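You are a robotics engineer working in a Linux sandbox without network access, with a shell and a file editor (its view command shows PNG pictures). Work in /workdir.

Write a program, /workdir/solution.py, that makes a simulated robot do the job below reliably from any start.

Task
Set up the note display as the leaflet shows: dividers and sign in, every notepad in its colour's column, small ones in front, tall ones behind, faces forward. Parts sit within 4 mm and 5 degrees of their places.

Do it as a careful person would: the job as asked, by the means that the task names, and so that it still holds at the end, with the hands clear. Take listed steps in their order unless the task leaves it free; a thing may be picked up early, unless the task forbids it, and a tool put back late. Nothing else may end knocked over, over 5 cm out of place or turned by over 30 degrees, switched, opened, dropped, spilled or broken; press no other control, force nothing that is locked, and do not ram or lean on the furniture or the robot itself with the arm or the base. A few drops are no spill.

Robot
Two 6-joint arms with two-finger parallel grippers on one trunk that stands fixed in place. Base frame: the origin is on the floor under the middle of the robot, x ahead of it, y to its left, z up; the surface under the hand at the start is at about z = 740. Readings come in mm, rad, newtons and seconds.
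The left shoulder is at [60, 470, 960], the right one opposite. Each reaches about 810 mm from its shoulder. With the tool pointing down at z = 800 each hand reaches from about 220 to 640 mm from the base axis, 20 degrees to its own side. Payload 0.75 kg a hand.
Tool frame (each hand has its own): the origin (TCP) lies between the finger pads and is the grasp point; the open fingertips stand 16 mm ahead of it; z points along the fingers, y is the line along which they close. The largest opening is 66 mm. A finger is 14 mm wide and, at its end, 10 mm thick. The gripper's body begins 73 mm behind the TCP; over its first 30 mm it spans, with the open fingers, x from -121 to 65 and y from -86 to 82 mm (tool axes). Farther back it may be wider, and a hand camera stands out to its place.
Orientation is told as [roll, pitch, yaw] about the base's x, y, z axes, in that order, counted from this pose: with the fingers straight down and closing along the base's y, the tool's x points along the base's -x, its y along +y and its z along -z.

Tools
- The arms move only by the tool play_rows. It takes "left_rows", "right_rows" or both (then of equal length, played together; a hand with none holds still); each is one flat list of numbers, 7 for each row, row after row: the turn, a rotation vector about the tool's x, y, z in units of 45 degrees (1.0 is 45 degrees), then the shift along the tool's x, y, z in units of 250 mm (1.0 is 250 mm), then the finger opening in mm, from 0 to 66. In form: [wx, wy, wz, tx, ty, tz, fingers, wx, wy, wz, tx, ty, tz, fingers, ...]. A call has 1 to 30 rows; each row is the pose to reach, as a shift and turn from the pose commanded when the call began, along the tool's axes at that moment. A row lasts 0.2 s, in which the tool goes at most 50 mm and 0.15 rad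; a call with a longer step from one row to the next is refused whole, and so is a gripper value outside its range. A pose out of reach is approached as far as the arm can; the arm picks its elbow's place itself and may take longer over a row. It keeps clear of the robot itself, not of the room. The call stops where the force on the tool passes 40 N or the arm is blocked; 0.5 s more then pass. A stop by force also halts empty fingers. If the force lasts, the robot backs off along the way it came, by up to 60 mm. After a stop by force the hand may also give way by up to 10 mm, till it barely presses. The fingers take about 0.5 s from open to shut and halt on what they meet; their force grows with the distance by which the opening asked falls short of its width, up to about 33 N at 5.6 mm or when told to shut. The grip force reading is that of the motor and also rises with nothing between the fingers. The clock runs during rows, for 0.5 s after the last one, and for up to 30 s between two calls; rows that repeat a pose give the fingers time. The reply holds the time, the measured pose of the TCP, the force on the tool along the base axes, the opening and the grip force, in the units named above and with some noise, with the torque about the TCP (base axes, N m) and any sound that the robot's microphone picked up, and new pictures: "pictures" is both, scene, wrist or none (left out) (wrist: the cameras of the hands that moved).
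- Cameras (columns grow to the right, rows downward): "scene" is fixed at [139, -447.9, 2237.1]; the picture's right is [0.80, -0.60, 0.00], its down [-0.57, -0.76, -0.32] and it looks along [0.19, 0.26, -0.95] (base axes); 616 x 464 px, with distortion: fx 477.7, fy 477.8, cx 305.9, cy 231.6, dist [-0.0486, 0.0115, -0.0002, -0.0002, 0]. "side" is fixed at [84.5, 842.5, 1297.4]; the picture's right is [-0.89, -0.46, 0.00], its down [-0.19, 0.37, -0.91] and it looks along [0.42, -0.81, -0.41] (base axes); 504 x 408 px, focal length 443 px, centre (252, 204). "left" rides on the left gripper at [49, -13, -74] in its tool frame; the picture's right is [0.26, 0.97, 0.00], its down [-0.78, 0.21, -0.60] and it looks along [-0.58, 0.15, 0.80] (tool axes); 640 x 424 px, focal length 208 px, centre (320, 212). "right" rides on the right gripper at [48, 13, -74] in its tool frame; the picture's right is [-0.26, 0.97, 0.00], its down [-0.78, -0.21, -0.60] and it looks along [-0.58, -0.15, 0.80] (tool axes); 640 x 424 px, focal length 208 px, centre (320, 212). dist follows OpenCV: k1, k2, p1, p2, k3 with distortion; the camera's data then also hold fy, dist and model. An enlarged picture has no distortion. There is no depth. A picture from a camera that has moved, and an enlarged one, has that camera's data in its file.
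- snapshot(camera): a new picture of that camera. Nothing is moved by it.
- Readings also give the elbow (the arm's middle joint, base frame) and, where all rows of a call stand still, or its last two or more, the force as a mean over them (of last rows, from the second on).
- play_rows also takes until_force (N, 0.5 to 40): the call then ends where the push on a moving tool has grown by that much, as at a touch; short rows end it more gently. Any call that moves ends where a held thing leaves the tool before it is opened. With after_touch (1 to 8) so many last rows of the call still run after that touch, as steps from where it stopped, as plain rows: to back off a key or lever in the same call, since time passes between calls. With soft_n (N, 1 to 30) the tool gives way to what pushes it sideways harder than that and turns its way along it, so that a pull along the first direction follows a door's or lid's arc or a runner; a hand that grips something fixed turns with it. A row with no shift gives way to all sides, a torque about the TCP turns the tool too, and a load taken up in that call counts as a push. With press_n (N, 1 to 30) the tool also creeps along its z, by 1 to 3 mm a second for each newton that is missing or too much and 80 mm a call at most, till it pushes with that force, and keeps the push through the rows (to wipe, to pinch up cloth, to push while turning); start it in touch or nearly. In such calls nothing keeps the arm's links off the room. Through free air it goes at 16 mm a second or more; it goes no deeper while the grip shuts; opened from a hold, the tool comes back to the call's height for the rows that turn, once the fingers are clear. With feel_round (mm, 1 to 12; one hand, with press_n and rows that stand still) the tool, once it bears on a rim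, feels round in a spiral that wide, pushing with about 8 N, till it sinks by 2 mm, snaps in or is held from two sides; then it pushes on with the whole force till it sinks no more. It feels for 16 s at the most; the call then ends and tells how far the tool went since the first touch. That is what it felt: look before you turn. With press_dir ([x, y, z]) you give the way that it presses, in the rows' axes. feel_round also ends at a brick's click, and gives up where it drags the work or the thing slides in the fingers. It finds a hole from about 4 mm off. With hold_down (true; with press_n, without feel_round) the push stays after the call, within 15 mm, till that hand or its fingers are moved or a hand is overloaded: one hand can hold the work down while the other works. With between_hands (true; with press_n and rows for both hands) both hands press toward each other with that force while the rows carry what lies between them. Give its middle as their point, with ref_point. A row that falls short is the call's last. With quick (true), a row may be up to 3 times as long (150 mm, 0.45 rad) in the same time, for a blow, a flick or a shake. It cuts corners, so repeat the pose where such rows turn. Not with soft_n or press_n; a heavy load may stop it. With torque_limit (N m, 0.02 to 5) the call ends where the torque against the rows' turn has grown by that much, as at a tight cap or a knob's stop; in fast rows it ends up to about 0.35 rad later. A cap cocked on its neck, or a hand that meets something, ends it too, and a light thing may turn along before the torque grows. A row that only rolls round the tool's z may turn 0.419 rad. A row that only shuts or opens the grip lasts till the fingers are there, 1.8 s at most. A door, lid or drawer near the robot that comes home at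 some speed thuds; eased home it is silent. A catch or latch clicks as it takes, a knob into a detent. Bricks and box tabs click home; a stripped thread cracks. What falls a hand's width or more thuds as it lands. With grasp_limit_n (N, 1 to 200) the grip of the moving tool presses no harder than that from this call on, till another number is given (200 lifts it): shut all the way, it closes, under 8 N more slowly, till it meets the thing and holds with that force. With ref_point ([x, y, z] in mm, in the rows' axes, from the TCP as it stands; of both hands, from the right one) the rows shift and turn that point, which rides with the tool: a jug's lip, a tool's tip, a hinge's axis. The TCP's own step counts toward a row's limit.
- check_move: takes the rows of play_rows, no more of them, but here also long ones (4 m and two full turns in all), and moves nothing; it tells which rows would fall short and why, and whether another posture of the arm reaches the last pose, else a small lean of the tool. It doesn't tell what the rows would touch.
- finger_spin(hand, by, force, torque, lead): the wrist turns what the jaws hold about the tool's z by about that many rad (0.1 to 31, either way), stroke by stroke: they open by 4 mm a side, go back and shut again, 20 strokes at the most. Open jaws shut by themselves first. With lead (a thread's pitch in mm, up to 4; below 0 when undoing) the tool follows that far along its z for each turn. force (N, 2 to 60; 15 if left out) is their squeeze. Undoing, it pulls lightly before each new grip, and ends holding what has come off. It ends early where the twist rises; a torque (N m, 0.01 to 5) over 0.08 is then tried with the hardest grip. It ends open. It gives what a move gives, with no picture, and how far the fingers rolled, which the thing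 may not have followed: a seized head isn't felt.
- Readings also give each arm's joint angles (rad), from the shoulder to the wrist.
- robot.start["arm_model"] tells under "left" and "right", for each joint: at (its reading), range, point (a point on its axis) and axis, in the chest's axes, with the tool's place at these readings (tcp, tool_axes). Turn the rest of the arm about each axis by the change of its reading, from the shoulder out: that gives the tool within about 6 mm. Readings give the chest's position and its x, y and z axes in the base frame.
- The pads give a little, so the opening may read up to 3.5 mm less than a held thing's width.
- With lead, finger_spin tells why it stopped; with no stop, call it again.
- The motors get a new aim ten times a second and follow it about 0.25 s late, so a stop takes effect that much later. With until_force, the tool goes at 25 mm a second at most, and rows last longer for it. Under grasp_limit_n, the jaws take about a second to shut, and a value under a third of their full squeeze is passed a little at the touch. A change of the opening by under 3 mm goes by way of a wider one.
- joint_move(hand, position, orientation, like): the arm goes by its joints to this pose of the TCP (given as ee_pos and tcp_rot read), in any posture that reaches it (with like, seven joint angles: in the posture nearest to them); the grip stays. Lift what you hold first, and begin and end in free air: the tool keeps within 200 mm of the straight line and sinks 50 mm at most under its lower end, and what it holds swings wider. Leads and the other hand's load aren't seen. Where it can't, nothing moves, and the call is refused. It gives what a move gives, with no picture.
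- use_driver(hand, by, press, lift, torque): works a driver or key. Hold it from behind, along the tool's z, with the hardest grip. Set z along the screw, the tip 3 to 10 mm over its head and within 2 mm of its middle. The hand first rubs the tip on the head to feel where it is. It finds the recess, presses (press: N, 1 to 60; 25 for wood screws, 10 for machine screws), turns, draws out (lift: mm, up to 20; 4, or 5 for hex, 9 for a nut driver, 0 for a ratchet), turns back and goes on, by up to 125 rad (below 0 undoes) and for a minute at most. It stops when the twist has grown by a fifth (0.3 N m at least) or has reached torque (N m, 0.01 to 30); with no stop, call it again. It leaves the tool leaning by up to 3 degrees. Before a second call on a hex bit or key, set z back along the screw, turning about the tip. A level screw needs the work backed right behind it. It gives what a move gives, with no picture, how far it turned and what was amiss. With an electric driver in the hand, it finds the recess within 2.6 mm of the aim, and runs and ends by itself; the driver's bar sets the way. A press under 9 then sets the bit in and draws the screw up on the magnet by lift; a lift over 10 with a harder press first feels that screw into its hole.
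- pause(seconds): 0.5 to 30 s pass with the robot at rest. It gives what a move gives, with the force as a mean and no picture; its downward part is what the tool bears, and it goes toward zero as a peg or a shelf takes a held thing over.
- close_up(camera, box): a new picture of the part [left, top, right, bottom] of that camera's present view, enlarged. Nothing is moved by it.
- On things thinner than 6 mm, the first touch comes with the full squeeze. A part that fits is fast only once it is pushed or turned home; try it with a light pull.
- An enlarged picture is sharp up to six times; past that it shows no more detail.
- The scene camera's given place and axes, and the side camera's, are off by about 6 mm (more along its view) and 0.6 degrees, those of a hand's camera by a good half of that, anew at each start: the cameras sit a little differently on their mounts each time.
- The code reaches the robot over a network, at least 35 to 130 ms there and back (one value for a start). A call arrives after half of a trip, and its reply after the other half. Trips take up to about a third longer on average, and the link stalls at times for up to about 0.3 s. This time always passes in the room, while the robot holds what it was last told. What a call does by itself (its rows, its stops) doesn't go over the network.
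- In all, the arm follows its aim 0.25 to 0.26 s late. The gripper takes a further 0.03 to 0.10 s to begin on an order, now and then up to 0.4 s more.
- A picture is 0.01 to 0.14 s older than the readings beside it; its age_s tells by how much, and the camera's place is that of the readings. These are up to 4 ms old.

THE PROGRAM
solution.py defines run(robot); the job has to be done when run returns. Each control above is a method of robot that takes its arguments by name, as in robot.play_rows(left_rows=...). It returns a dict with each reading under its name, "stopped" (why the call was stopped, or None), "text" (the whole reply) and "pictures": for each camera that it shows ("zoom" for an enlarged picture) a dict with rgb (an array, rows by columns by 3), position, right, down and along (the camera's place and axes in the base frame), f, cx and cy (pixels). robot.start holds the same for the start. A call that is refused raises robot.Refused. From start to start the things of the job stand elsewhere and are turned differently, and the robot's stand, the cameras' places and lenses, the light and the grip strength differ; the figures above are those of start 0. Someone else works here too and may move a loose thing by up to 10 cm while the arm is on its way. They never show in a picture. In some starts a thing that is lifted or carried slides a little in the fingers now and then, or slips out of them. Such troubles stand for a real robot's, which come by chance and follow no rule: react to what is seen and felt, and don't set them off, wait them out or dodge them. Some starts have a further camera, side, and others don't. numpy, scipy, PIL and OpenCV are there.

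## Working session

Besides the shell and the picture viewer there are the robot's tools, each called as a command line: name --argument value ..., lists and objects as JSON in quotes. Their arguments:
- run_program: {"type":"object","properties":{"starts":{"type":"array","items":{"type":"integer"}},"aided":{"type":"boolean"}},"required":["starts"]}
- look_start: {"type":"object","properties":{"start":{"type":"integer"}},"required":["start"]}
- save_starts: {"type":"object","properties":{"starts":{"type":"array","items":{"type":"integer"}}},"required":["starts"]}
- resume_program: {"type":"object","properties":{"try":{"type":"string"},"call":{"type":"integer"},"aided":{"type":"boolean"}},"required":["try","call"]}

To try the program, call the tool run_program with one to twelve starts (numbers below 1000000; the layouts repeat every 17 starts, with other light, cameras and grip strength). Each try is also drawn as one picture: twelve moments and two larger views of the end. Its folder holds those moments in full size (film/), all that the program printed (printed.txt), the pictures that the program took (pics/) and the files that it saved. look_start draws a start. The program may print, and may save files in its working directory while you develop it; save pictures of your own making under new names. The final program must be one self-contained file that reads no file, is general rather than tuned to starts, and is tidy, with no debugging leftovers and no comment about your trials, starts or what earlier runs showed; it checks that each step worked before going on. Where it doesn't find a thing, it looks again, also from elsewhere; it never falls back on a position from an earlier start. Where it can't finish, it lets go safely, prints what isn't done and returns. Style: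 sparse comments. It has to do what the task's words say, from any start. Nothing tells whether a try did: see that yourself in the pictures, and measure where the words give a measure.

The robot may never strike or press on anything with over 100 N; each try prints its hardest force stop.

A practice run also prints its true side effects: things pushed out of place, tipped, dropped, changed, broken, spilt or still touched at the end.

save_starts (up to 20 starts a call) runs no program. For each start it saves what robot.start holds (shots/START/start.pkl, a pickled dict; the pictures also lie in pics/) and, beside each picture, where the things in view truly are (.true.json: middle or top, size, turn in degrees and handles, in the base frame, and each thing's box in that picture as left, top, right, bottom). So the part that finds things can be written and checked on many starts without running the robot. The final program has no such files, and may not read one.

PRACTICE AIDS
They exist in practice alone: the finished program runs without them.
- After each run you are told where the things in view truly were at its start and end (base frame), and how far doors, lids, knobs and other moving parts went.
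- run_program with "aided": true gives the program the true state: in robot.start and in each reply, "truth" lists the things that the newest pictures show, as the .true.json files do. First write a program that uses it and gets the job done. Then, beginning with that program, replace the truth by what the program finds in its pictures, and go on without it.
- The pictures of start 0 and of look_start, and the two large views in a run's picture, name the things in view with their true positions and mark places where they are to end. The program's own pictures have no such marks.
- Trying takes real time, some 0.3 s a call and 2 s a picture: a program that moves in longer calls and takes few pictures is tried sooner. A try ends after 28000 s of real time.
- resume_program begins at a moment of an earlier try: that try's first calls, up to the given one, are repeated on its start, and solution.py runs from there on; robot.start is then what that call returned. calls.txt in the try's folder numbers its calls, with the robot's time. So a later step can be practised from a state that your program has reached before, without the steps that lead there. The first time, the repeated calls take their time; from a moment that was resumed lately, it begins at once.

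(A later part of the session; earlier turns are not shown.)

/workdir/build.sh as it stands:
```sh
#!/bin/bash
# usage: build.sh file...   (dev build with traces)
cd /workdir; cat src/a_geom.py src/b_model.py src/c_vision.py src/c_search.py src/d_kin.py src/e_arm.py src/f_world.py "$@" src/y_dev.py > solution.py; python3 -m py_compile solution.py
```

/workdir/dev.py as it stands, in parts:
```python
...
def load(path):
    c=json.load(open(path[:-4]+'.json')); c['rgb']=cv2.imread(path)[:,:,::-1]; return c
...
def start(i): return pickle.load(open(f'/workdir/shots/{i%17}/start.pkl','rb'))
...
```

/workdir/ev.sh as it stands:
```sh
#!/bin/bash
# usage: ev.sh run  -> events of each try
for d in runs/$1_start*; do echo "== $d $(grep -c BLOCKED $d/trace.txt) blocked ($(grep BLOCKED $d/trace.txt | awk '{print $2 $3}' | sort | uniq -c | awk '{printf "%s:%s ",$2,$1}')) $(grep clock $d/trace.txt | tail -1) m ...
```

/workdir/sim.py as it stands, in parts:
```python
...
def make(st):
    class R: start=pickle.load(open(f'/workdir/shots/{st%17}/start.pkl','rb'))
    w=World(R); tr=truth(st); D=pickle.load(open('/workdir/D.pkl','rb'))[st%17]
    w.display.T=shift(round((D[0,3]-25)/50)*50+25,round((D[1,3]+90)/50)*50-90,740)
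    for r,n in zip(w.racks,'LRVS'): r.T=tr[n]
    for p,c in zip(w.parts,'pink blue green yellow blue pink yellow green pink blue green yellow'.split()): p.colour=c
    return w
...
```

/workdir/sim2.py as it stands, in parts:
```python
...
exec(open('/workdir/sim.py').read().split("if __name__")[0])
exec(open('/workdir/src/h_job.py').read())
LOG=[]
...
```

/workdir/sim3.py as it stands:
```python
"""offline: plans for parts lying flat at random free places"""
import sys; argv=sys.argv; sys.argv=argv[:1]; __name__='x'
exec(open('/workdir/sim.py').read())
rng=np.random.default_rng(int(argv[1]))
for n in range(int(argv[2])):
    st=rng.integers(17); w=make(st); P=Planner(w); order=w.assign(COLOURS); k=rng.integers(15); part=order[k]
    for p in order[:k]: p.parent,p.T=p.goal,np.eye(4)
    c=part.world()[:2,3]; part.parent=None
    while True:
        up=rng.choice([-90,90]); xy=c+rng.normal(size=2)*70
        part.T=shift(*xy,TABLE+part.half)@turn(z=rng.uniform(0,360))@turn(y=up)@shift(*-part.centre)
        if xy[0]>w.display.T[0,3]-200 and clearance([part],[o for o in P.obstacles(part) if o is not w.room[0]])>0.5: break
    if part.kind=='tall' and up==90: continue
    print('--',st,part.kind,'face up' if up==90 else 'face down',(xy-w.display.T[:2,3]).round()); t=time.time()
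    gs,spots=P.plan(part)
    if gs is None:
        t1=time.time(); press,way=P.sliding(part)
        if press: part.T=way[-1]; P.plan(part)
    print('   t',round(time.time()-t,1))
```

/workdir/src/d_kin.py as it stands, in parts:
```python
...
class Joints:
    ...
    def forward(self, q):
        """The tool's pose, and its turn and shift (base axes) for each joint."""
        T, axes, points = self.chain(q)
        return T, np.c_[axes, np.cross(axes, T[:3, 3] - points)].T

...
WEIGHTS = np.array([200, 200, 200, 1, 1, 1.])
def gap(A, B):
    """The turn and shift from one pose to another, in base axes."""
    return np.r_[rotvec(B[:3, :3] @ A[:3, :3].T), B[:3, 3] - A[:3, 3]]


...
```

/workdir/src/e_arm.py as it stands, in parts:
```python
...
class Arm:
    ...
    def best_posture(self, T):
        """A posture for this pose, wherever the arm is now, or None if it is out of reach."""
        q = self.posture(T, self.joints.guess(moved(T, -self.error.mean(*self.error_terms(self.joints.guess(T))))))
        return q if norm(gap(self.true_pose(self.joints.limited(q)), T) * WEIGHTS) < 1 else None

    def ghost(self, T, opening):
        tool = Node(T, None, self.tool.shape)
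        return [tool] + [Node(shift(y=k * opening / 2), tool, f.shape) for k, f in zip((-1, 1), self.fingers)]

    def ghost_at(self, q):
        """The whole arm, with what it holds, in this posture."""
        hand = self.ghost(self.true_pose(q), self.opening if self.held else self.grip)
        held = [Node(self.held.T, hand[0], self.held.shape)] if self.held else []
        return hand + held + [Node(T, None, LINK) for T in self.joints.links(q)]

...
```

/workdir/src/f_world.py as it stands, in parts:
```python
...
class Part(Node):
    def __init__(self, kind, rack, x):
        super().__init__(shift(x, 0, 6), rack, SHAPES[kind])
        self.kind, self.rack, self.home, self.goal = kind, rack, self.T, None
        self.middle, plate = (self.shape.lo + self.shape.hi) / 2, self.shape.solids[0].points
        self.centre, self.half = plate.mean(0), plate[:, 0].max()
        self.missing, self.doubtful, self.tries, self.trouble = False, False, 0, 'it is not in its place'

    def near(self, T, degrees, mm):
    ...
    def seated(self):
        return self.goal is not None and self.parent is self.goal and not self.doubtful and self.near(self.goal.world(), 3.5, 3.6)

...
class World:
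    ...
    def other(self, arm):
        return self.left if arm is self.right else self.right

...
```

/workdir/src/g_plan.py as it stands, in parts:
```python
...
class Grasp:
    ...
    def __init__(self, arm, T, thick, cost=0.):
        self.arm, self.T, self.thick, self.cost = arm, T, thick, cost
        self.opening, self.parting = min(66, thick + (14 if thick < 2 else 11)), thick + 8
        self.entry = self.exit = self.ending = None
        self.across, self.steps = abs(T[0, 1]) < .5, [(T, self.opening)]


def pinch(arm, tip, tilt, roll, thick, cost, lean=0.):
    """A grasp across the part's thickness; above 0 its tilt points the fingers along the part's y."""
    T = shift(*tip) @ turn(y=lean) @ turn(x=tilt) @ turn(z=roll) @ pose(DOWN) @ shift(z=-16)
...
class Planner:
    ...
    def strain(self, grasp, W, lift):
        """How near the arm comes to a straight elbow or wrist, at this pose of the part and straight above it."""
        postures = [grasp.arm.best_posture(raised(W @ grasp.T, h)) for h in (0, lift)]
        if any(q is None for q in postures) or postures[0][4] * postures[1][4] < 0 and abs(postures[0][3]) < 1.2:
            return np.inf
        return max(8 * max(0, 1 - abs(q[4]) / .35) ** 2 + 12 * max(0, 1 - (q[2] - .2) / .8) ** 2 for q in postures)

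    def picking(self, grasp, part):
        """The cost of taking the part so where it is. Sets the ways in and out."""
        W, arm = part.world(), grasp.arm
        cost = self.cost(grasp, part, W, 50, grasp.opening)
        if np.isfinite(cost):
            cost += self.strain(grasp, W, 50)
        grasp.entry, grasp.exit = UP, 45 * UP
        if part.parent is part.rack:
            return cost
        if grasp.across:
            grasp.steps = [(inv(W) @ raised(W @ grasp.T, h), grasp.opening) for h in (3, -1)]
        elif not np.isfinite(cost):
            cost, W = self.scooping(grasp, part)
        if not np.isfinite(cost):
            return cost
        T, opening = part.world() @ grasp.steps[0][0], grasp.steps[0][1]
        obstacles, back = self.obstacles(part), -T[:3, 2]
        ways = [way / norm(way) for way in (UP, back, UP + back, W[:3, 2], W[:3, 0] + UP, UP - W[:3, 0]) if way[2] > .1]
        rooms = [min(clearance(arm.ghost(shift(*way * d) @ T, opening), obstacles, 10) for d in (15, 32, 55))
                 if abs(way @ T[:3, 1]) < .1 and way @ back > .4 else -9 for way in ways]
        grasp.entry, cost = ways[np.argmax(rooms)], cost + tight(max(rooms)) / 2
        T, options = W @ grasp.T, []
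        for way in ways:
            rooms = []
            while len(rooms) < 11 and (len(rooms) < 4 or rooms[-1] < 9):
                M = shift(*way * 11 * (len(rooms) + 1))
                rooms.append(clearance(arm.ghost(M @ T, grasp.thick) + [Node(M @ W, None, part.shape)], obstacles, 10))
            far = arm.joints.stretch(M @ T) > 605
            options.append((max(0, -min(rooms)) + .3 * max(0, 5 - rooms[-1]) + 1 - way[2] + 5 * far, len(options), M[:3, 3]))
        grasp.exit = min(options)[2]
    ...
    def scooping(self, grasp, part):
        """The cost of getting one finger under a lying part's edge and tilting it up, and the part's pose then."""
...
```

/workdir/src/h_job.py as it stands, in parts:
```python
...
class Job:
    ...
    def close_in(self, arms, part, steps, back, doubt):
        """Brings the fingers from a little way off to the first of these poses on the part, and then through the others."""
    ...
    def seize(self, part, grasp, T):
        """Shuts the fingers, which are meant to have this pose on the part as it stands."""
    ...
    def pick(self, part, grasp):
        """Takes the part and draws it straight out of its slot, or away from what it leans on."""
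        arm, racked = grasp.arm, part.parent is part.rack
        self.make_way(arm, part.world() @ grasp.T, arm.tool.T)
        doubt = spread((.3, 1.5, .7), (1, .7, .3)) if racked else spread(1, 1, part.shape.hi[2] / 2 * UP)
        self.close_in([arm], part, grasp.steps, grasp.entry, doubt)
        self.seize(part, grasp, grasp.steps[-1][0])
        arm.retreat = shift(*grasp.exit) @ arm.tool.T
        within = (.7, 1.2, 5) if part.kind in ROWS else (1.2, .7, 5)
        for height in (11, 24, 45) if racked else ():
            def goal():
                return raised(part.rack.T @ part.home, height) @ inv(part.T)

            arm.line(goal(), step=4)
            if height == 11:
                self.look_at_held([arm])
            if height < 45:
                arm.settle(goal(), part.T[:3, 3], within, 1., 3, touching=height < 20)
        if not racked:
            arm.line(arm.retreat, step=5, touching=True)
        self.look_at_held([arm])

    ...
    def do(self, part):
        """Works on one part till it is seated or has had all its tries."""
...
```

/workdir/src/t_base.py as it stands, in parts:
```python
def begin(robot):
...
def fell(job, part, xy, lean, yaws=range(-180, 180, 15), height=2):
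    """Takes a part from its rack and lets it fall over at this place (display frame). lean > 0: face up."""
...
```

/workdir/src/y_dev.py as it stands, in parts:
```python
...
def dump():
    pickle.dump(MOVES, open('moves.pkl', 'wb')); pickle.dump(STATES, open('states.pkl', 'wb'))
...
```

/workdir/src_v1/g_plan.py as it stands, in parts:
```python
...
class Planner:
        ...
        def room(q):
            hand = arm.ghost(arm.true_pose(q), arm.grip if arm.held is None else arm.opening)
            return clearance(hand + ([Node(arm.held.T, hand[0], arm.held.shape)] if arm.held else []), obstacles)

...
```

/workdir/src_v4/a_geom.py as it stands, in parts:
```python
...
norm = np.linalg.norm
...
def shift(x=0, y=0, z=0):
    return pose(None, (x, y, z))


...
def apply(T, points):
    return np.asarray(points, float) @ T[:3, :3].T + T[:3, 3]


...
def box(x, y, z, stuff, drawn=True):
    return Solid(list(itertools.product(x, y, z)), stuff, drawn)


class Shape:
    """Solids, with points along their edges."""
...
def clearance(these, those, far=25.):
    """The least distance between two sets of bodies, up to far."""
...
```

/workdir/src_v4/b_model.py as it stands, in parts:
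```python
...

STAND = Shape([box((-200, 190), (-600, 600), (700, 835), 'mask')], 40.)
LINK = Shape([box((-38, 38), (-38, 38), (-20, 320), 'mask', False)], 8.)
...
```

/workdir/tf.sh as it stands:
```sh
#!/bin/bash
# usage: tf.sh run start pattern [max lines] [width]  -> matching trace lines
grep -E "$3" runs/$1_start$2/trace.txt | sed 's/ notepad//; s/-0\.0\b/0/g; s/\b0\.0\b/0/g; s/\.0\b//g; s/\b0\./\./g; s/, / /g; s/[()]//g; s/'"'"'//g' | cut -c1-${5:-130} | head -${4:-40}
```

```bash
cd /workdir; ./tf.sh 025 0 '^(PLAN|TROUBLE|FOUND|FELLED|REFUSED|SHORT|STOPPED|SLID|MISSED|CLOSED)' 40 220; cat sim.py; cat src/a_geom.py | sed -n 1,178p
```

```text
CLOSED green square .4 33.3 [-.4 .1 -.1 .4 -.1 .8]
FELLED green square .65 [-35.2 -35.2 -84.9 383.5 -112.6 747]
FOUND green square 1.78 astray [-68.7 -69.2 -68.5 383.1 -117.1 745.3] T[-1 .2 .5]
PLAN green square 8.34 |r tilt 60 lean -2 roll -1 th .5 at [2 -20 86] [-3.5 4]
TROUBLE the place is out of reach [0 65.7 .1 66] [383.1 -117.1 745.3] call 86
FOUND green square 1.78 astray [-68.8 -69.1 -68.4 382.9 -117 745.6] T[-1.2 .2 .8]
PLAN green square 8.27 |r tilt 60 lean -2 roll -1 th .5 at [2 -20 86] [-3.5 4]
TROUBLE the place is out of reach [.1 65.7 .1 66] [382.9 -117 745.6] call 109
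FOUND green square 1.77 astray [-68.8 -69 -68.4 382.8 -117 745.6] T[-1.3 .2 .9]
PLAN green square 8.29 |r tilt 60 lean -2 roll -1 th .5 at [2 -20 86] [-3.5 4]
TROUBLE the place is out of reach [.1 65.7 .1 66] [382.8 -117 745.6] call 132
FOUND green square 1.78 astray [-68.8 -69.1 -68.5 382.9 -117 745.5] T[-1.2 .2 .7]
PLAN green square 8.29 |r tilt 60 lean -2 roll -1 th .5 at [2 -20 86] [-3.5 4]
TROUBLE the place is out of reach [.1 65.7 0 66] [382.9 -117 745.5] call 155
FOUND green square 1.78 astray [-68.8 -69.2 -68.5 382.9 -117 745.6] T[-1.2 .2 .7]
PLAN green square 8.29 |r tilt 60 lean -2 roll -1 th .5 at [2 -20 86] [-3.5 4]
TROUBLE the place is out of reach [.1 65.7 .1 66] [382.9 -117 745.6] call 178
FOUND green square 1.78 astray [-68.8 -69.1 -68.5 382.9 -117 745.6] T[-1.3 .3 .8]
PLAN green square 8.28 |r tilt 60 lean -2 roll -1 th .5 at [2 -20 86] [-3.5 4]
TROUBLE the place is out of reach [0 65.7 .1 66] [382.9 -117 745.6] call 201
FOUND green square 1.78 astray [-68.8 -69.1 -68.5 382.9 -117 745.5] T[-1.2 .3 .7]
PLAN green square 8.29 |r tilt 60 lean -2 roll -1 th .5 at [2 -20 86] [-3.5 4]
TROUBLE the place is out of reach [0 65.7 .1 66] [382.9 -117 745.5] call 224
FOUND green square 1.77 astray [-68.8 -69.1 -68.4 382.8 -117 745.7] T[-1.3 .2 .9]
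PLAN green square 8.26 |r tilt 60 lean -2 roll -1 th .5 at [2 -20 86] [-3.5 4]
TROUBLE the place is out of reach [0 65.7 .2 66] [382.8 -117 745.7] call 247
CLOSED divider 4.2 33 [.2 .4 -.1 1 .6 .7]
FELLED divider 1.37 [-68.9 0 166.3 441.8 -142.3 747]
FOUND divider 1.59 astray [-124 -7.1 123.8 455.3 -137.1 750.8] T[-2.1 -.2 .6]
PLAN divider 14.12 |r tilt 40 lean 0 roll 1 th 4.9 at [0 37 90] |l tilt 160 lean 0 roll -1 th 4.9 at [0 -10 21] |r tilt 55 lean 0 roll -1 th 4.8 at [0 8 77] [0 1.5] [433.5 -7.9 999.8] [433.5 26.9 989.1]
SHORT right [-3.6 15.5 -.9 1.1 -11.3 -6.2] [1.3 .7 1.7 -.9 1.3 .9] ["right hand out of reach approached as far as the arm can: row 20 row 20: the arm would meet the robots body; short by 7 mm and .07 rad"]
REFUSED it found no way there; nothing moved
SHORT right [-1.1 7.5 .2 1.6 -3.7 -1.8] [1.3 .7 1.7 -.9 1.4 .9] ["right hand out of reach approached as far as the arm can: row 3 row 3: the arm would meet the robots body; short by 5 mm and .035 rad"]
REFUSED it found no way there; nothing moved
TROUBLE the arm was stopped on its way [0 65.7 0 66] [455.3 -137.1 750.8] call 296
FOUND divider 1.61 astray [-124 -7 123.8 455.3 -137.1 750.8] T[-2.2 -.2 .7]
PLAN divider 14.07 |r tilt 40 lean 0 roll 1 th 4.9 at [0 37 90] |l tilt 160 lean 0 roll -1 th 4.9 at [0 -10 21] |r tilt 55 lean 0 roll -1 th 4.8 at [0 8 77] [0 1.5] [433.5 -7.9 999.8] [433.5 26.9 989.1]
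SHORT right [-1.9 9.8 -1.2 1.6 -5.3 -1.5] [1.3 .7 1.7 -.9 1.4 .9] ["right hand out of reach approached as far as the arm can: row 20 row 20: the arm would meet the robots body; short by 5 mm and .052 rad"]
REFUSED it found no way there; nothing moved
SHORT right [1.5 7.4 -1.6 2.3 -.9 0] [1.3 .7 1.6 -.9 1.4 .9] ["right hand out of reach approached as far as the arm can: row 3 row 3: the arm would meet the robots body; short by 3 mm and .035 rad"]
"""offline: a World built from truth, for planner tests"""
import sys; sys.path.insert(0,'/workdir')
import json,glob
for f in ('a_geom','b_model','c_vision','c_search','d_kin','e_arm','f_world','g_plan','y_dev'): exec(open(f'/workdir/src/{f}.py').read())
src=open('/workdir/dev.py').read(); exec(src[src.index('def truth'):src.index('def world')])
def make(st):
    class R: start=pickle.load(open(f'/workdir/shots/{st%17}/start.pkl','rb'))
    w=World(R); tr=truth(st); D=pickle.load(open('/workdir/D.pkl','rb'))[st%17]
    w.display.T=shift(round((D[0,3]-25)/50)*50+25,round((D[1,3]+90)/50)*50-90,740)
    for r,n in zip(w.racks,'LRVS'): r.T=tr[n]
    for p,c in zip(w.parts,'pink blue green yellow blue pink yellow green pink blue green yellow'.split()): p.colour=c
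    return w
if __name__=='__main__':
  for st in map(int,sys.argv[1:]):
    w=make(st); P=Planner(w); print('start',st,w.display.T[:2,3])
    for part in w.assign(COLOURS):
        t=time.time()
        try:
            gs,spots=P.plan(part); take=gs[-1]; E=take.ending
            a=take.arm; G=part.goal.world()@E
            a.held=None; a.grip=take.opening
            busy=[n for h in (0,MOUTHS[part.kind][0]+18) for n in a.ghost_at(a.best_posture(raised(G@take.T,min(h,MOUTHS[part.kind][0]+10))))]
            P.post(w.other(a),raised(G,MOUTHS[part.kind][0])[:3,3],G[:3,0],busy)
        except Trouble as e: print('TROUBLE',e)
        part.parent,part.T=part.goal,np.eye(4)
        if time.time()-t>3: print('   slow',round(time.time()-t,1))
"""Sets up the note display: dividers, tall, square and small notepads, then the sign.

Lengths are in mm. Every thing is a set of convex solids; their edges are fitted to the pictures, which
gives the true place of a hand, of what it holds and of the slot that this goes into.
"""
import itertools
import math

import cv2
import numpy as np
from scipy.linalg import block_diag, cho_factor, cho_solve
from scipy.spatial import ConvexHull
from scipy.spatial.transform import Rotation

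# ---------------------------------------------------------------- poses

DEG = np.pi / 180
UP = np.array([0., 0., 1.])
norm = np.linalg.norm


def rot(v):
    angle = math.hypot(*v) + 1e-12
    x, y, z = (float(k) / angle for k in v)
    s, c = math.sin(angle), math.cos(angle)
    t = 1 - c
    return np.array([[t * x * x + c, t * x * y - s * z, t * x * z + s * y],
                     [t * x * y + s * z, t * y * y + c, t * y * z - s * x],
                     [t * x * z - s * y, t * y * z + s * x, t * z * z + c]])


def rotvec(R):
    return Rotation.from_matrix(R[:3, :3]).as_rotvec()


def pose(R=None, p=(0, 0, 0)):
    T = np.eye(4)
    if R is not None:
        T[:3, :3] = R
    T[:3, 3] = p
    return T


def shift(x=0, y=0, z=0):
    return pose(None, (x, y, z))


def turn(x=0, y=0, z=0):
    return pose(rot(np.array([x, y, z]) * DEG))


def inv(T):
    return pose(T[:3, :3].T, -T[:3, :3].T @ T[:3, 3])


def twist(v):
    return pose(rot(v[:3]), v[3:])


def untwist(T):
    return np.r_[rotvec(T), T[:3, 3]]


def apply(T, points):
    return np.asarray(points, float) @ T[:3, :3].T + T[:3, 3]


def blend(A, B, s):
    return A @ twist(untwist(inv(A) @ B) * s)


def spread(degrees, mm, about=(0, 0, 0)):
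    """The standard deviations of a pose as a matrix with one column for each way in which it is free."""
    s = np.r_[np.broadcast_to(degrees, 3) * DEG, np.broadcast_to(mm, 3)]
    L = np.eye(6)
    L[3:, :3] = np.cross(np.eye(3), about)
    return (L * s)[:, s > 0]


def widened(A, B):
    return np.linalg.cholesky(A @ A.T + B @ B.T)


def aimed(z, y, p):
    z = z / norm(z)
    x = np.cross(y, z) / norm(np.cross(y, z))
    return pose(np.c_[x, np.cross(z, x), z], p)


def raised(T, height):
    return shift(z=height) @ T


# ---------------------------------------------------------------- solids

class Solid:
    def __init__(self, points, stuff, drawn=True):
        self.points, self.stuff, self.drawn = np.array(points, float), stuff, drawn
        planes = []
        for e in ConvexHull(self.points).equations:
            if not any(np.abs(e - p).max() < 1e-4 for p in planes):
                planes.append(e)
        self.planes = np.array(planes)
        on = np.abs(self.points @ self.planes[:, :3].T + self.planes[:, 3]) < 1e-4
        self.edges = []
        for i, j in itertools.combinations(range(len(on)), 2):
            both = self.planes[on[i] & on[j], :3]
            if len(both) >= 2 and both[0] @ both[1] < 0.995:
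                self.edges.append((i, j, both[0], both[1]))


def box(x, y, z, stuff, drawn=True):
    return Solid(list(itertools.product(x, y, z)), stuff, drawn)


class Shape:
    """Solids, with points along their edges."""

    def __init__(self, solids, step=1.5):
        self.solids = solids
        most = max(len(s.planes) for s in solids)
        self.planes = np.array([np.resize(s.planes, (most, 4)) for s in solids])
        rows = []
        for k, s in enumerate(solids):
            for i, j, a, b in s.edges:
                d = s.points[j] - s.points[i]
                n = max(2, int(norm(d) / step))
                for t in (np.arange(n) + .5) / n:
                    rows.append(np.r_[s.points[i] + t * d, d / n, a, b, k, i, j, t])
        rows = np.array(rows)
        self.at, self.step, self.side_a, self.side_b = np.split(rows[:, :12], 4, axis=1)
        self.owner = rows[:, 12].astype(int)
        self.source = rows[:, 13:]
        self.drawn = np.array([s.drawn for s in solids])[self.owner]
        corners = np.vstack([s.points for s in solids])
        self.lo, self.hi = corners.min(0), corners.max(0)
        self.probes = np.vstack([corners, self.at[::4]])


class Node:
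    """A frame, fixed to its parent, that may carry a shape."""

    def __init__(self, T, parent=None, shape=None):
        self.T, self.parent, self.shape = T, parent, shape
        self.colour = None

    def world(self):
        return self.T if self.parent is None else self.parent.world() @ self.T

    def under(self, other):
        return self is other or (self.parent is not None and self.parent.under(other))

    def attach(self, parent):
        T = self.world()
        self.parent, self.T = parent, T if parent is None else inv(parent.world()) @ T


def bounds(nodes):
    """The bodies' poses, and the middles and half sizes of upright boxes round them."""
    W = np.array([node.world() for node in nodes])
    lo, hi = np.array([(node.shape.lo, node.shape.hi) for node in nodes]).transpose(1, 0, 2)[..., None]
    return W, (W[:, :3, :3] @ (lo + hi))[..., 0] / 2 + W[:, :3, 3], (np.abs(W[:, :3, :3]) @ (hi - lo))[..., 0] / 2


def clearance(these, those, far=25.):
    """The least distance between two sets of bodies, up to far."""
    (A, middle_a, half_a), (B, middle_b, half_b) = bounds(these), bounds(those)
    apart = (np.abs(middle_a[:, None] - middle_b) - half_a[:, None] - half_b).max(2)
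    for i, j in zip(*np.unravel_index(np.argsort(apart, None), apart.shape)):
        if apart[i, j] > max(far, 0):
            break
        for one, other, T in ((these[i], those[j], inv(B[j]) @ A[i]), (those[j], these[i], inv(A[i]) @ B[j])):
            p, shape = apply(T, one.shape.probes), other.shape
            p = p[np.maximum(shape.lo - p, p - shape.hi).max(1) < far]
            if len(p):
                depths = (shape.planes.reshape(-1, 4) @ np.vstack([p.T, np.ones(len(p))])).reshape(len(shape.planes), -1, len(p))
                far = min(far, depths.max(1).min())
    return far
```

View /workdir/start0/pics/000_side.png

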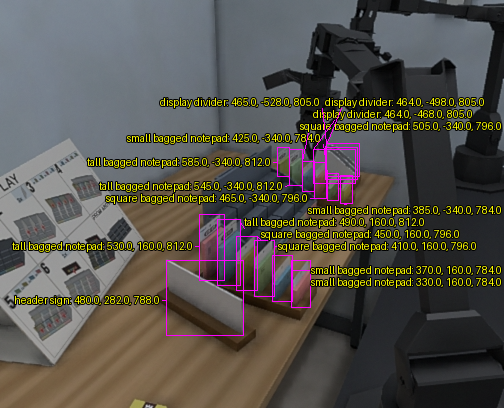

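```bash
cd /workdir; for r in 018 019 020 022; do ./ev.sh $r 6 2>/dev/null; done | cut -c1-150 | head -90
```

```text
== runs/018_start0 2 blocked (58.8[0.3,:1 70[-0.9,:1 ) clock 1709.1 cpu 709.71 call 1132 min review 
== runs/018_start1 0 blocked ()  min review 
TROUBLE the divider is not seen in the hand 62
== runs/018_start2 3 blocked (70[0.0,:1 83.4[-0.6,:1 83.4[0.1,:1 ) clock 1672.1 cpu 691.04 call 1085 min review 
== runs/018_start3 5 blocked (22[0.1,:2 60[-0.6,:1 60[-1.0,:1 70[1.0,:1 ) clock 1754.2 cpu 730.6 call 1181 min review 
== runs/018_start5 1 blocked (38.9[0.1,:1 ) clock 1429.5 cpu 615.14 call 955 min review 
TROUBLE the pink small was lost 954
TROUBLE the sign is not seen in the hand 986
== runs/018_start7 8 blocked (22[0.2,:1 60[-0.0,:1 60[-0.9,:1 60[0.0,:1 60[0.2,:1 60[0.4,:1 83.4[-0.2,:1 83.4[0.9,:1 ) clock 1756.0 cpu 759.33 call 11
== runs/019_start2 0 blocked ()  min review 
TROUBLE no place found to watch from
TROUBLE no place found to watch from
TROUBLE the yellow square is not where it was
== runs/019_start3 0 blocked ()  min review 
TROUBLE the yellow square is not where it was
== runs/019_start4 0 blocked ()  min review 
== runs/019_start6 0 blocked ()  min review 
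TROUBLE no grasp found for the pink small
== runs/020_start1 8 blocked (17.3[-0.1,:1 19.3[-0.4,:1 19.3[-0.5,:2 70[-0.6,:1 70[0.2,:1 70[1.1,:1 83.4[-0.1,:1 ) clock 2007.3 cpu 838.59 call 1339 m
TROUBLE no grasp found for the pink tall [0 65.9 0.1 8.6] [518.7 119.5 746] call 457
rack 0.79 [0 0 0 0 0 0]
FOUND pink tall 1.23 rack [0 -0.1 -0.1 518.2 118.8 745.8] T[-1.7 -0.3 0]
TROUBLE no grasp found for the pink tall [0.1 65.9 0.1 66] [518.2 118.8 745.8] call 478
rack 0.79 [0 0 0 0 0 0]
FOUND pink tall 1.24 rack [0 -0.1 0 518.5 118.8 745.9] T[-1.4 -0.3 0.1]
== runs/020_start4 11 blocked (17.3[0.1,:1 17.3[0.2,:2 17.3[0.4,:1 17.3[0.6,:1 19[-0.6,:1 21.5[-0.2,:2 21.5[-0.5,:1 58.8[-0.2,:1 83.4[0.1,:1 ) clock 3
TROUBLE the yellow tall does not go in [0.1 66.1 31.7 0] [500.6 42 803.6] call 333
TROUBLE no grasp found for the pink tall [0.1 65.5 0.1 8.7] [508.2 167.6 746] call 513
rack 0.72 [0 0 0 0 0 0]
FOUND pink tall 1.16 rack [-0.1 -0.3 -1.7 508.4 167.4 746.1] T[1.3 -0.6 0.3]
TROUBLE no grasp found for the pink tall [0 65.5 0.1 65.9] [508.4 167.4 746.1] call 547
rack 0.72 [0 0 0 0 0 0]
== runs/020_start5 5 blocked (17.3[0.2,:1 19[-0.0,:1 19[-0.4,:1 70[0.3,:1 83.4[0.1,:1 ) clock 2356.1 cpu 945.6 call 1376 min review  0.5 0.5 [
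TROUBLE no grasp found for the blue tall [0.1 65.5 0 8.5] [438.6 127.3 746] call 304
rack 0.66 [0 0 0 0 0 0]
FOUND blue tall 1.2 rack [-0.2 -0.3 0.2 439.2 126.7 746.7] T[2.7 -0.7 0.9]
TROUBLE no grasp found for the blue tall [0.1 65.5 0.1 66.1] [439.2 126.7 746.7] call 326
rack 0.66 [0 0 0 0 0 0]
FOUND blue tall 1.18 rack [-0.4 -0.3 0.2 439.6 125.9 745.1] T[3.1 -1.3 -0.7]
== runs/020_start6 18 blocked (17.3[-0.1,:2 17.3[-0.2,:1 17.3[-0.3,:2 17.3[-0.6,:1 17.3[-1.1,:1 17.3[0.1,:1 17.3[0.3,:1 17.3[0.4,:1 17.3[0.5,:1 17.3[0
TROUBLE the sign does not go in [0 65.8 33 3.4] [603.1 -84.3 917.3] call 1242
TROUBLE the sign does not go in [0.1 65.8 32.9 3.4] [601.4 -86.4 912.5] call 1350
== runs/020_start7 2 blocked (17.3[-0.9,:1 60[0.6,:1 ) clock 1450.1 cpu 523.67 call 1049 min review  0.48 0.5 [
== runs/020_start8 8 blocked (17.3[0.3,:1 19.3[-0.2,:1 21.5[0.1,:1 38.9[0.2,:1 58.8[0.1,:1 70[0.8,:1 83.4[-0.1,:1 83.4[0.1,:1 ) clock 2050.0 cpu 786.9
TROUBLE the divider has slid in the fingers [0.1 66 32.8 4] [514.9 -87.1 849.7] call 145
TROUBLE no grasp found for the pink tall [0.1 65.9 0.1 8.8] [547.7 184.3 746] call 522
rack 0.6 [0 0 0 0 0 0]
FOUND pink tall 1.1 rack [-0.1 -0.4 -0.5 547.7 183.9 746.2] T[0 -0.8 0.4]
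TROUBLE no grasp found for the pink tall [0.1 65.9 0 65.8] [547.7 183.9 746.2] call 543
rack 0.62 [0 0 0 0 0 0]
== runs/022_start26 8 blocked (divider3:1 sign1:4 small0:2 tall0:1 ) clock 1221.4 cpu 207.14 call 1220 min review  0.81 0.0 [
TROUBLE the yellow small has slid in the fingers [27.2 0.1 0 66.1] [469.9 36.3 825] call 871
== runs/022_start27 1 blocked (tall0:1 ) clock 851.4 cpu 145.69 call 830 min review 
TROUBLE the yellow square has slid in the fingers [28 0.2 0 65.4] [460.5 4 847.1] call 569
TROUBLE the blue small slipped in the fingers [22.5 0.2 0.1 8.4] [358.3 96.4 792.8] call 848
FOUND blue small 1.63 astray [15.8 0.1 -0.1 358.9 114.5 756.7] 
TROUBLE the blue small has slid in the fingers [0.2 65.8 27.7 0.1] [418.7 -126.4 820.2] call 907
TROUBLE the blue small slipped in the fingers [0.2 65.8 22.3 0.1] [368.2 26.8 989] call 909
TROUBLE the blue small has slid in the fingers [0.1 65.8 22.3 0.1] [423.8 -78.4 836.9] call 941
== runs/022_start28 7 blocked (divider3:3 sign1:2 small0:1 tall1:1 ) clock 1257.7 cpu 212.14 call 1236 min review  0.79 0.0 [
TROUBLE the divider has slid in the fingers [0 65.6 33.6 4] [517.9 -86.8 837.5] call 160
TROUBLE the blue tall has slid in the fingers [33.2 0 0 66.1] [420 30.8 852.2] call 426
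== runs/022_start29 3 blocked (sign1:1 small1:2 ) clock 1204.5 cpu 211.37 call 1150 min review  0.72 0.0 [
TROUBLE the yellow square slipped in the fingers [0 0.6 0.1 8.4] [459.3 110.1 756.7] call 575
TROUBLE the blue small has slid in the fingers [26.7 0 0 65.5] [413.2 -95.4 825.1] call 899
== runs/022_start30 4 blocked (divider0:1 divider1:1 sign1:1 small0:1 ) clock 1033.1 cpu 183.82 call 1065 min review  0.81 0.0 [
== runs/022_start31 24 blocked (divider1:1 divider3:7 square1:6 tall0:4 tall1:6 ) STOPPED left stopped in row 3 (left hand): the force on the tool pas
TROUBLE the divider has slid in the fingers [0.1 65.9 28.2 4] [655.6 -296.5 866.9] call 77
STOPPED right stopped in row 7 right hand: the held thing left the tool; the commanded pose is now the measured one clock: 99.2
TROUBLE the divider slipped in the fingers [0 65.9 19 0.1] [599.8 -669.4 908.3] call 80
TROUBLE the divider was not found [0 65.9 0.1 65.9] [609.8 -42.9 790.5] call 127
TROUBLE the divider was not found [0.1 65.9 0.1 65.9] [637.4 -6.4 816.6] call 175
TROUBLE the divider was not found [0.1 65.9 0.1 65.9] [625.5 63 802] call 229
== runs/022_start32 4 blocked (divider0:1 sign0:1 sign1:2 ) clock 1418.8 cpu 262.9 call 1293 min review  0.78 0.0 [
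TROUBLE the green tall has slid in the fingers [0 65.6 20.7 0.3] [551.7 -139.1 882.3] call 453
TROUBLE the green square slipped in the fingers [16.2 0.1 0.1 7.9] [394.6 15.2 895.6] call 715
FOUND green square 1.81 astray [-19.8 -88.3 -20.2 407.1 247.5 744.5] 
TROUBLE no grasp found for the green square [0.1 66 0.1 66.2] [407.1 247.5 744.5] call 753
FOUND green square 1.81 astray [-19.9 -88.4 -20.1 407 247.5 744.6] 
TROUBLE no grasp found for the green square [0.1 66 0 66.2] [407 247.5 744.6] call 776
== runs/022_start33 2 blocked (sign1:1 square1:1 ) clock 1233.3 cpu 199.08 call 1141 min review  0.77 0.0 [
TROUBLE the yellow square slipped in the fingers [0.3 1 0.1 8.2] [489.9 181.7 769.5] call 545
TROUBLE the yellow small has slid in the fingers [31 0 0.1 65.9] [461.5 47.1 822.8] call 853
```

```bash
cd /workdir; cat > /tmp/q.py <<'E'
import sys; sys.argv=sys.argv[:1]; __name__='x'
exec(open('/workdir/sim.py').read())
w=make(0); a=w.right
M=pickle.load(open('/workdir/runs/025_start0/moves.pkl','rb'))
print(a.joints.range)
for q in ([1.3,.7,1.7,-.9,1.3,.9],[1.3,.7,1.65,-.9,1.4,.9]):
    q=np.array(q); T=a.joints.forward(q)[0]; g=a.ghost_at(q)
    print(T[:3,3].round(), apply(T,a.joints.wrist).round(), [round(clearance([n],[w.room[-1]],100)) for n in g])
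E
python3 /tmp/q.py; grep -n -B3 -A1 "robots body\|robot's body" runs/025_start0/trace.txt | head -12 | cut -c1-250; grep -c . runs/025_start0/calls.txt; sed -n 292,297p runs/025_start0/calls.txt | cut -c1-200
```

```text
[[-3.05433  3.05433]
 [-1.81514  1.22173]
 [ 0.03491  3.10669]
 [-3.05433  3.05433]
 [-1.8326   2.19911]
 [-3.05433  3.05433]]
[ 309. -135.  810.] [178. -45. 930.] [8, 72, 25, 83, 42]
[ 313. -135.  829.] [181. -34. 940.] [16, 72, 31, 83, 53]
341-FOUND divider 1.59 astray [-124.0, -7.1, 123.8, 455.3, -137.1, 750.8] T[-2.1, -0.2, 0.6]
342-PLAN divider 14.12 |r tilt 40 lean 0 roll 1 th 4.9 at [0, 37, 90] |l tilt 160 lean 0 roll -1 th 4.9 at [0, -10, 21] |r tilt 55 lean 0 roll -1 th 4.8 at [0, 8, 77] [0.0, 1.5] [433.5, -7.9, 999.8] [433.5, 26.9, 989.1]
343-  route right 2.0 0 2.0 2 [25.0, 12.1]
344:SHORT right [-3.6, 15.5, -0.9, 1.1, -11.3, -6.2] [1.3, 0.7, 1.7, -0.9, 1.3, 0.9] ["right hand out of reach, approached as far as the arm can: row 20 (row 20: the arm would meet the robot's body; short by 7.0 mm and 0.07 rad)"]
345-REFUSED it found no way there; nothing moved
346-  route right 2.0 0 2.0 2 [16.8, 12.1]
347:SHORT right [-1.1, 7.5, 0.2, 1.6, -3.7, -1.8] [1.3, 0.7, 1.7, -0.9, 1.4, 0.9] ["right hand out of reach, approached as far as the arm can: row 3 (row 3: the arm would meet the robot's body; short by 5.0 mm and 0.035 rad)"]
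348-REFUSED it found no way there; nothing moved
--
382-FOUND divider 1.61 astray [-124.0, -7.0, 123.8, 455.3, -137.1, 750.8] T[-2.2, -0.2, 0.7]
383-PLAN divider 14.07 |r tilt 40 lean 0 roll 1 th 4.9 at [0, 37, 90] |l tilt 160 lean 0 roll -1 th 4.9 at [0, -10, 21] |r tilt 55 lean 0 roll -1 th 4.8 at [0, 8, 77] [0.0, 1.5] [433.5, -7.9, 999.8] [433.5, 26.9, 989.1]
384-  route right 2.0 0 2.0 2 [25.0, 12.2]
486
292 449.9 s snapshot
293 450.1 s snapshot
294 450.3 s close_up
295 464.5 s play_rows
296 465.9 s play_rows
297 469.2 s play_rows
```

View /workdir/start0/pics/000_scene.png

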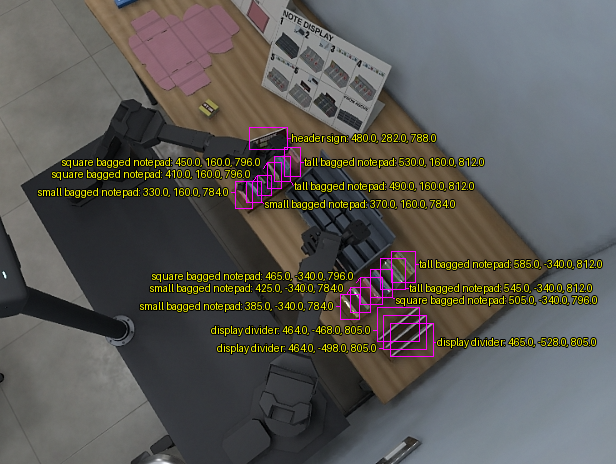

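```bash
cd /workdir; python3 - <<'E'
import re
p='src/b_model.py'; s=open(p).read()
s=s.replace("STAND = Shape([box((-200, 190), (-600, 600), (700, 835), 'mask')], 40.)","STAND = Shape([box((-200, 205), (-600, 600), (700, 850), 'mask')], 40.)")
open(p,'w').write(s)
p='src/g_plan.py'; s=open(p).read()
s=s.replace("""        if np.isfinite(cost):
            cost += self.strain(grasp, W, 50)
        grasp.entry""","""        if np.isfinite(cost):
            cost += self.strain(grasp, W, 50) + 3 * sum(grasp.like(other) for other in part.missed)
        grasp.entry""")
s=s.replace("""            cost, W = self.scooping(grasp, part)
""","""            cost, W = self.scooping(grasp, part)
            cost += 3 * sum(grasp.like(other) for other in part.missed)
""")
s=s.replace("""        rooms = [min(clearance(arm.ghost(shift(*way * d) @ T, opening), obstacles, 10) for d in (15, 32, 55))
                 if abs(way @ T[:3, 1]) < .1 and way @ back > .4 else -9 for way in ways]
""","""        rooms = [min(clearance(arm.ghost(shift(*way * d) @ T, opening), obstacles, 10) for d in (15, 32, 55))
                 if (opening == 66 or abs(way @ T[:3, 1]) < .1) and way @ back > .4
                 and arm.best_posture(shift(*way * 60) @ T) is not None else -9 for way in ways]
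""")
s=s.replace("""        self.across, self.steps = abs(T[0, 1]) < .5, [(T, self.opening)]
""","""        self.across, self.steps = abs(T[0, 1]) < .5, [(T, self.opening)]

    def like(self, other):
        return self.arm is other.arm and norm(gap(self.T, other.T) * WEIGHTS) < 50
""")
open(p,'w').write(s)
p='src/f_world.py'; s=open(p).read()
s=s.replace("""        self.missing, self.doubtful, self.tries, self.trouble = False, False, 0, 'it is not in its place'
""","""        self.missing, self.doubtful, self.tries, self.missed, self.trouble = False, False, 0, [], 'it is not in its place'
""")
open(p,'w').write(s)
p='src/h_job.py'; s=open(p).read()
s=s.replace("""        self.close_in([arm], part, grasp.steps, grasp.entry, doubt)
        self.seize(part, grasp, grasp.steps[-1][0])
""","""        part.missed.append(grasp)
        self.close_in([arm], part, grasp.steps, grasp.entry, doubt)
        self.seize(part, grasp, grasp.steps[-1][0])
        part.missed.pop()
""")
open(p,'w').write(s)
E
timeout 550 python3 -W error::RuntimeWarning sim3.py 1 14 2>&1 | cut -c1-200 | sed 's/ notepad//' | tail -60
```

```text
-- 8 square face down [-152.  152.]
PLAN yellow square 16.18 |r tilt -30 lean -4 roll -1 th 0.5 at [2, 14, 87] |l tilt 100 lean 0 roll -1 th 9.2 at [0, -16, 36] |r tilt 20 lean -4 roll -1 th 0.5 at [1, -10, 84] |l tilt -60 lean 
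   t 4.7
-- 0 small face up [-148. -149.]
PLAN green small 9.71 |r tilt 180 lean 90 roll 0 th 51.7 at [1, 12, 26] |l tilt 100 lean 0 roll -1 th 9.2 at [0, -16, 23] |r tilt 0 lean -4 roll -1 th 0.5 at [1, 0, 58] [-2.5, 2.5] [449.9, 21.
   t 3.8
-- 11 small face down [-174.  133.]
PLAN pink small 4.99 |r tilt 60 lean -2 roll -1 th 0.5 at [2, -20, 61] [0.0, 1.5]
   t 3.0
-- 10 tall face down [  54. -392.]
Traceback (most recent call last):
  File "/workdir/sim3.py", line 15, in <module>
    gs,spots=P.plan(part)
             ~~~~~~^^^^^^
  File "<string>", line 287, in plan
  File "<string>", line 268, in chain
  File "<string>", line 134, in picking
  File "<string>", line 163, in scooping
  File "<string>", line 98, in cast
RuntimeWarning: divide by zero encountered in divide
```

```bash
cd /workdir; grep -n "def cast" -A32 src/c_vision.py
```

```text
81:def cast(origin, rays, bodies):
82-    """Where rays first meet the bodies: distance in ray lengths, body, solid and the face's normal."""
83-    n = len(rays)
84-    depth, body, solid, normal = np.full(n, np.inf), np.full(n, -1), np.zeros(n, int), np.tile(UP, (n, 1))
85-    frames, middles, halves = bounds(bodies)
86-    middles -= origin
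87-    along = middles @ (rays / norm(rays, axis=1, keepdims=True)).T
88-    passing = np.maximum(along, 0) ** 2 >= ((middles ** 2).sum(1) - (halves ** 2).sum(1))[:, None]
89-    for b in np.flatnonzero(passing.any(1)):
90-        W, shape, near = frames[b], bodies[b].shape, np.flatnonzero(passing[b])
91-        o, d = (origin - W[:3, 3]) @ W[:3, :3], W[:3, :3].T @ rays[near].T + 1e-12
92-        t0, t1 = (shape.lo - o)[:, None] / d, (shape.hi - o)[:, None] / d
93-        within = np.maximum(np.minimum(t0, t1).max(0), 0) <= np.maximum(t0, t1).min(0)
94-        if not within.any():
95-            continue
96-        near, planes = near[within], shape.planes
97-        slope = planes[..., :3] @ d[:, within] + 1e-12
98-        t = -(planes[..., :3] @ o + planes[..., 3])[..., None] / slope
99-        entering = np.where(slope < 0, t, -np.inf)
100-        enter = entering.max(1)
101-        enter[(enter > np.where(slope > 0, t, np.inf).min(1)) | (enter < 0)] = np.inf
102-        closer = np.flatnonzero(enter.min(0) < depth[near])
103-        k, hit = enter[:, closer].argmin(0), near[closer]
104-        depth[hit], body[hit], solid[hit] = enter[k, closer], b, k
105-        normal[hit] = planes[k, entering[k, :, closer].argmax(1), :3] @ W[:3, :3].T
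106-    return depth, body, solid, normal
107-
108-
109-def stuff_at(bodies, body, solid):
110-    names = [node.colour if s.stuff == 'paper' else s.stuff for node in bodies for s in node.shape.solids] + [None]
111-    starts = np.cumsum([0] + [len(node.shape.solids) for node in bodies])
112-    return np.array(names, dtype='U8')[starts[body] + solid]
113-
```

```bash
cd /workdir; sed -i 's/slope = planes\[..., :3\] @ d\[:, within\] + 1e-12/slope = planes[..., :3] @ d[:, within] + 3e-14/' src/c_vision.py
python3 - <<'E'
import pickle
for s in range(17):
    d=pickle.load(open(f'/workdir/shots/{s}/start.pkl','rb')); D=pickle.load(open('/workdir/D.pkl','rb'))[s]
    print(s,d['left_ee_pos'],d['right_ee_pos'],D[:2,3].round())
E
```

```text
0 [347.9, 66.2, 1038.6] [341.2, -242.1, 1090.2] [538. -76.]
1 [289.4, 23.0, 1058.0] [414.3, -296.5, 1012.0] [ 487. -132.]
2 [398.6, 597.4, 972.6] [355.7, -354.4, 1029.3] [ 473. -182.]
3 [350.9, 45.2, 987.1] [308.7, -173.4, 1095.7] [534. -82.]
4 [351.3, 45.8, 988.0] [300.5, -187.1, 1081.6] [463. -93.]
5 [352.6, 30.2, 987.5] [375.8, -367.2, 1014.3] [ 429. -138.]
6 [344.2, 81.5, 988.2] [314.0, -164.5, 1045.3] [530. -81.]
7 [342.4, 90.3, 1019.3] [307.1, -176.1, 1101.8] [420. -94.]
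8 [345.5, 80.0, 1011.2] [309.0, -173.7, 1074.3] [516. -81.]
9 [335.4, 114.0, 988.9] [293.9, -197.8, 1110.6] [520. -76.]
10 [353.9, 14.3, 986.5] [342.8, -329.3, 1044.5] [ 476. -140.]
11 [285.9, 49.4, 1062.8] [356.3, -219.4, 1024.4] [526. -92.]
12 [289.1, 17.0, 1039.3] [322.9, -266.4, 1084.8] [ 472. -135.]
13 [349.6, 56.1, 987.5] [405.6, -301.0, 1040.3] [ 480. -135.]
14 [284.0, 59.3, 1052.4] [302.3, -185.9, 1117.8] [ 515. -102.]
15 [340.5, 96.8, 988.6] [385.8, -229.5, 1013.7] [514. -74.]
16 [342.1, 92.7, 1038.9] [342.2, -240.7, 1035.7] [529. -84.]
```

```bash
cd /workdir; cat > src/t_exp.py <<'E'


def which(robot):
    table = {0: (347.9, 66.2, 341.2, -242.1), 3: (350.9, 45.2, 308.7, -173.4), 6: (344.2, 81.5, 314.0, -164.5), 8: (345.5, 80.0, 309.0, -173.7),
             11: (285.9, 49.4, 356.3, -219.4), 14: (284.0, 59.3, 302.3, -185.9), 1: (289.4, 23.0, 414.3, -296.5), 9: (335.4, 114.0, 293.9, -197.8)}
    v = np.r_[robot.start['left_ee_pos'][:2], robot.start['right_ee_pos'][:2]]
    return min(table, key=lambda k: norm(v - table[k]))


def run(robot):
    global TRIES
    TRIES = 2
    case = which(robot)
    job, world, order = begin(robot)
    P = world.parts
    cases = {0: [(P[2], (-150, 20), -45)],
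             3: [(P[0], (-150, 20), 45)]}[case]
    try:
        for part, xy, lean in cases:
            fell(job, part, xy, lean)
            job.do(part)
            print(part, part.seated(), part.tries)
    except Trouble as t:
        print('TROUBLE', t)
    dump()
E
./build.sh src/g_plan.py src/h_job.py src/t_base.py src/t_exp.py
```

```text
(no output)
```

run_program --starts '[0,3]' --aided true

```text
start 0: the program ran to its end; ended at 218 s after 171 calls; force stops 0; side effects: none; picture: runs/026_start0/film.png
truly, at the start (base frame, mm): small bagged notepad middle [330.0, 160.0, 784.0], turned -90.0 degrees; small bagged notepad middle [370.0, 160.0, 784.0], turned -90.0 degrees; square bagged notepad middle [410.0, 160.0, 796.0], turned -90.0 degrees; square bagged notepad middle [450.0, 160.0, 796.0], turned -90.0 degrees; tall bagged notepad middle [490.0, 160.0, 812.0], turned -90.0 degrees; tall bagged notepad middle [530.0, 160.0, 812.0], turned -90.0 degrees; small bagged notepad middle [385.0, -340.0, 784.0], turned -90.0 degrees; small bagged notepad middle [425.0, -340.0, 784.0], turned -90.0 degrees; square bagged notepad middle [465.0, -340.0, 796.0], turned -90.0 degrees; square bagged notepad middle [505.0, -340.0, 796.0], turned -90.0 degrees; tall bagged notepad middle [545.0, -340.0, 812.0], turned -90.0 degrees; tall bagged notepad middle [585.0, -340.0, 812.0], turned -90.0 degrees; display divider middle [464.0, -468.0, 805.0], turned -89.0 degrees; display divider middle [464.0, -498.0, 805.0], turned -89.0 degrees; display divider middle [465.0, -528.0, 805.0], turned -89.0 degrees; header sign middle [480.0, 282.0, 788.0], turned -14.0 degrees
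truly, at the end (base frame, mm): small bagged notepad middle [330.0, 160.0, 784.0], turned -90.0 degrees; small bagged notepad middle [370.0, 160.0, 784.0], turned -90.0 degrees; square bagged notepad middle [376.0, -102.0, 745.0], turned 172.0 degrees; square bagged notepad middle [450.0, 160.0, 796.0], turned -90.0 degrees; tall bagged notepad middle [490.0, 160.0, 812.0], turned -90.0 degrees; tall bagged notepad middle [530.0, 160.0, 812.0], turned -90.0 degrees; small bagged notepad middle [385.0, -340.0, 784.0], turned -90.0 degrees; small bagged notepad middle [425.0, -340.0, 784.0], turned -90.0 degrees; square bagged notepad middle [465.0, -340.0, 796.0], turned -90.0 degrees; square bagged notepad middle [505.0, -340.0, 796.0], turned -90.0 degrees; tall bagged notepad middle [545.0, -340.0, 812.0], turned -90.0 degrees; tall bagged notepad middle [585.0, -340.0, 812.0], turned -90.0 degrees; display divider middle [464.0, -468.0, 805.0], turned -89.0 degrees; display divider middle [464.0, -498.0, 805.0], turned -89.0 degrees; display divider middle [465.0, -528.0, 805.0], turned -89.0 degrees; header sign middle [480.0, 282.0, 788.0], turned -14.0 degrees
green square notepad False 2

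start 3: the program ran to its end; ended at 234 s after 180 calls; force stops 0; side effects: none; picture: runs/026_start3/film.png
truly, at the start (base frame, mm): small bagged notepad middle [396.0, 186.0, 784.0], turned -96.0 degrees; small bagged notepad middle [436.0, 181.0, 784.0], turned -96.0 degrees; square bagged notepad middle [475.0, 177.0, 796.0], turned -96.0 degrees; square bagged notepad middle [515.0, 172.0, 796.0], turned -96.0 degrees; tall bagged notepad middle [555.0, 168.0, 812.0], turned -96.0 degrees; tall bagged notepad middle [595.0, 163.0, 812.0], turned -96.0 degrees; small bagged notepad middle [379.0, -353.0, 784.0], turned -90.0 degrees; small bagged notepad middle [419.0, -353.0, 784.0], turned -90.0 degrees; square bagged notepad middle [459.0, -353.0, 796.0], turned -90.0 degrees; square bagged notepad middle [499.0, -352.0, 796.0], turned -90.0 degrees; tall bagged notepad middle [539.0, -352.0, 812.0], turned -90.0 degrees; tall bagged notepad middle [579.0, -352.0, 812.0], turned -90.0 degrees; display divider middle [581.0, -489.0, 805.0], turned -125.0 degrees; display divider middle [564.0, -514.0, 805.0], turned -125.0 degrees; display divider middle [546.0, -538.0, 805.0], turned -125.0 degrees; header sign middle [490.0, 284.0, 788.0], turned -3.0 degrees
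truly, at the end (base frame, mm): small bagged notepad middle [476.0, -222.0, 788.0], turned -90.0 degrees; small bagged notepad middle [436.0, 181.0, 784.0], turned -96.0 degrees; square bagged notepad middle [475.0, 177.0, 796.0], turned -96.0 degrees; square bagged notepad middle [515.0, 172.0, 796.0], turned -96.0 degrees; tall bagged notepad middle [555.0, 168.0, 812.0], turned -96.0 degrees; tall bagged notepad middle [595.0, 163.0, 812.0], turned -96.0 degrees; small bagged notepad middle [379.0, -353.0, 784.0], turned -90.0 degrees; small bagged notepad middle [419.0, -353.0, 784.0], turned -90.0 degrees; square bagged notepad middle [459.0, -353.0, 796.0], turned -90.0 degrees; square bagged notepad middle [499.0, -352.0, 796.0], turned -90.0 degrees; tall bagged notepad middle [539.0, -352.0, 812.0], turned -90.0 degrees; tall bagged notepad middle [579.0, -352.0, 812.0], turned -90.0 degrees; display divider middle [581.0, -489.0, 805.0], turned -125.0 degrees; display divider middle [564.0, -514.0, 805.0], turned -125.0 degrees; display divider middle [546.0, -538.0, 805.0], turned -125.0 degrees; header sign middle [490.0, 284.0, 788.0], turned -3.0 degrees
pink small notepad True 1
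```

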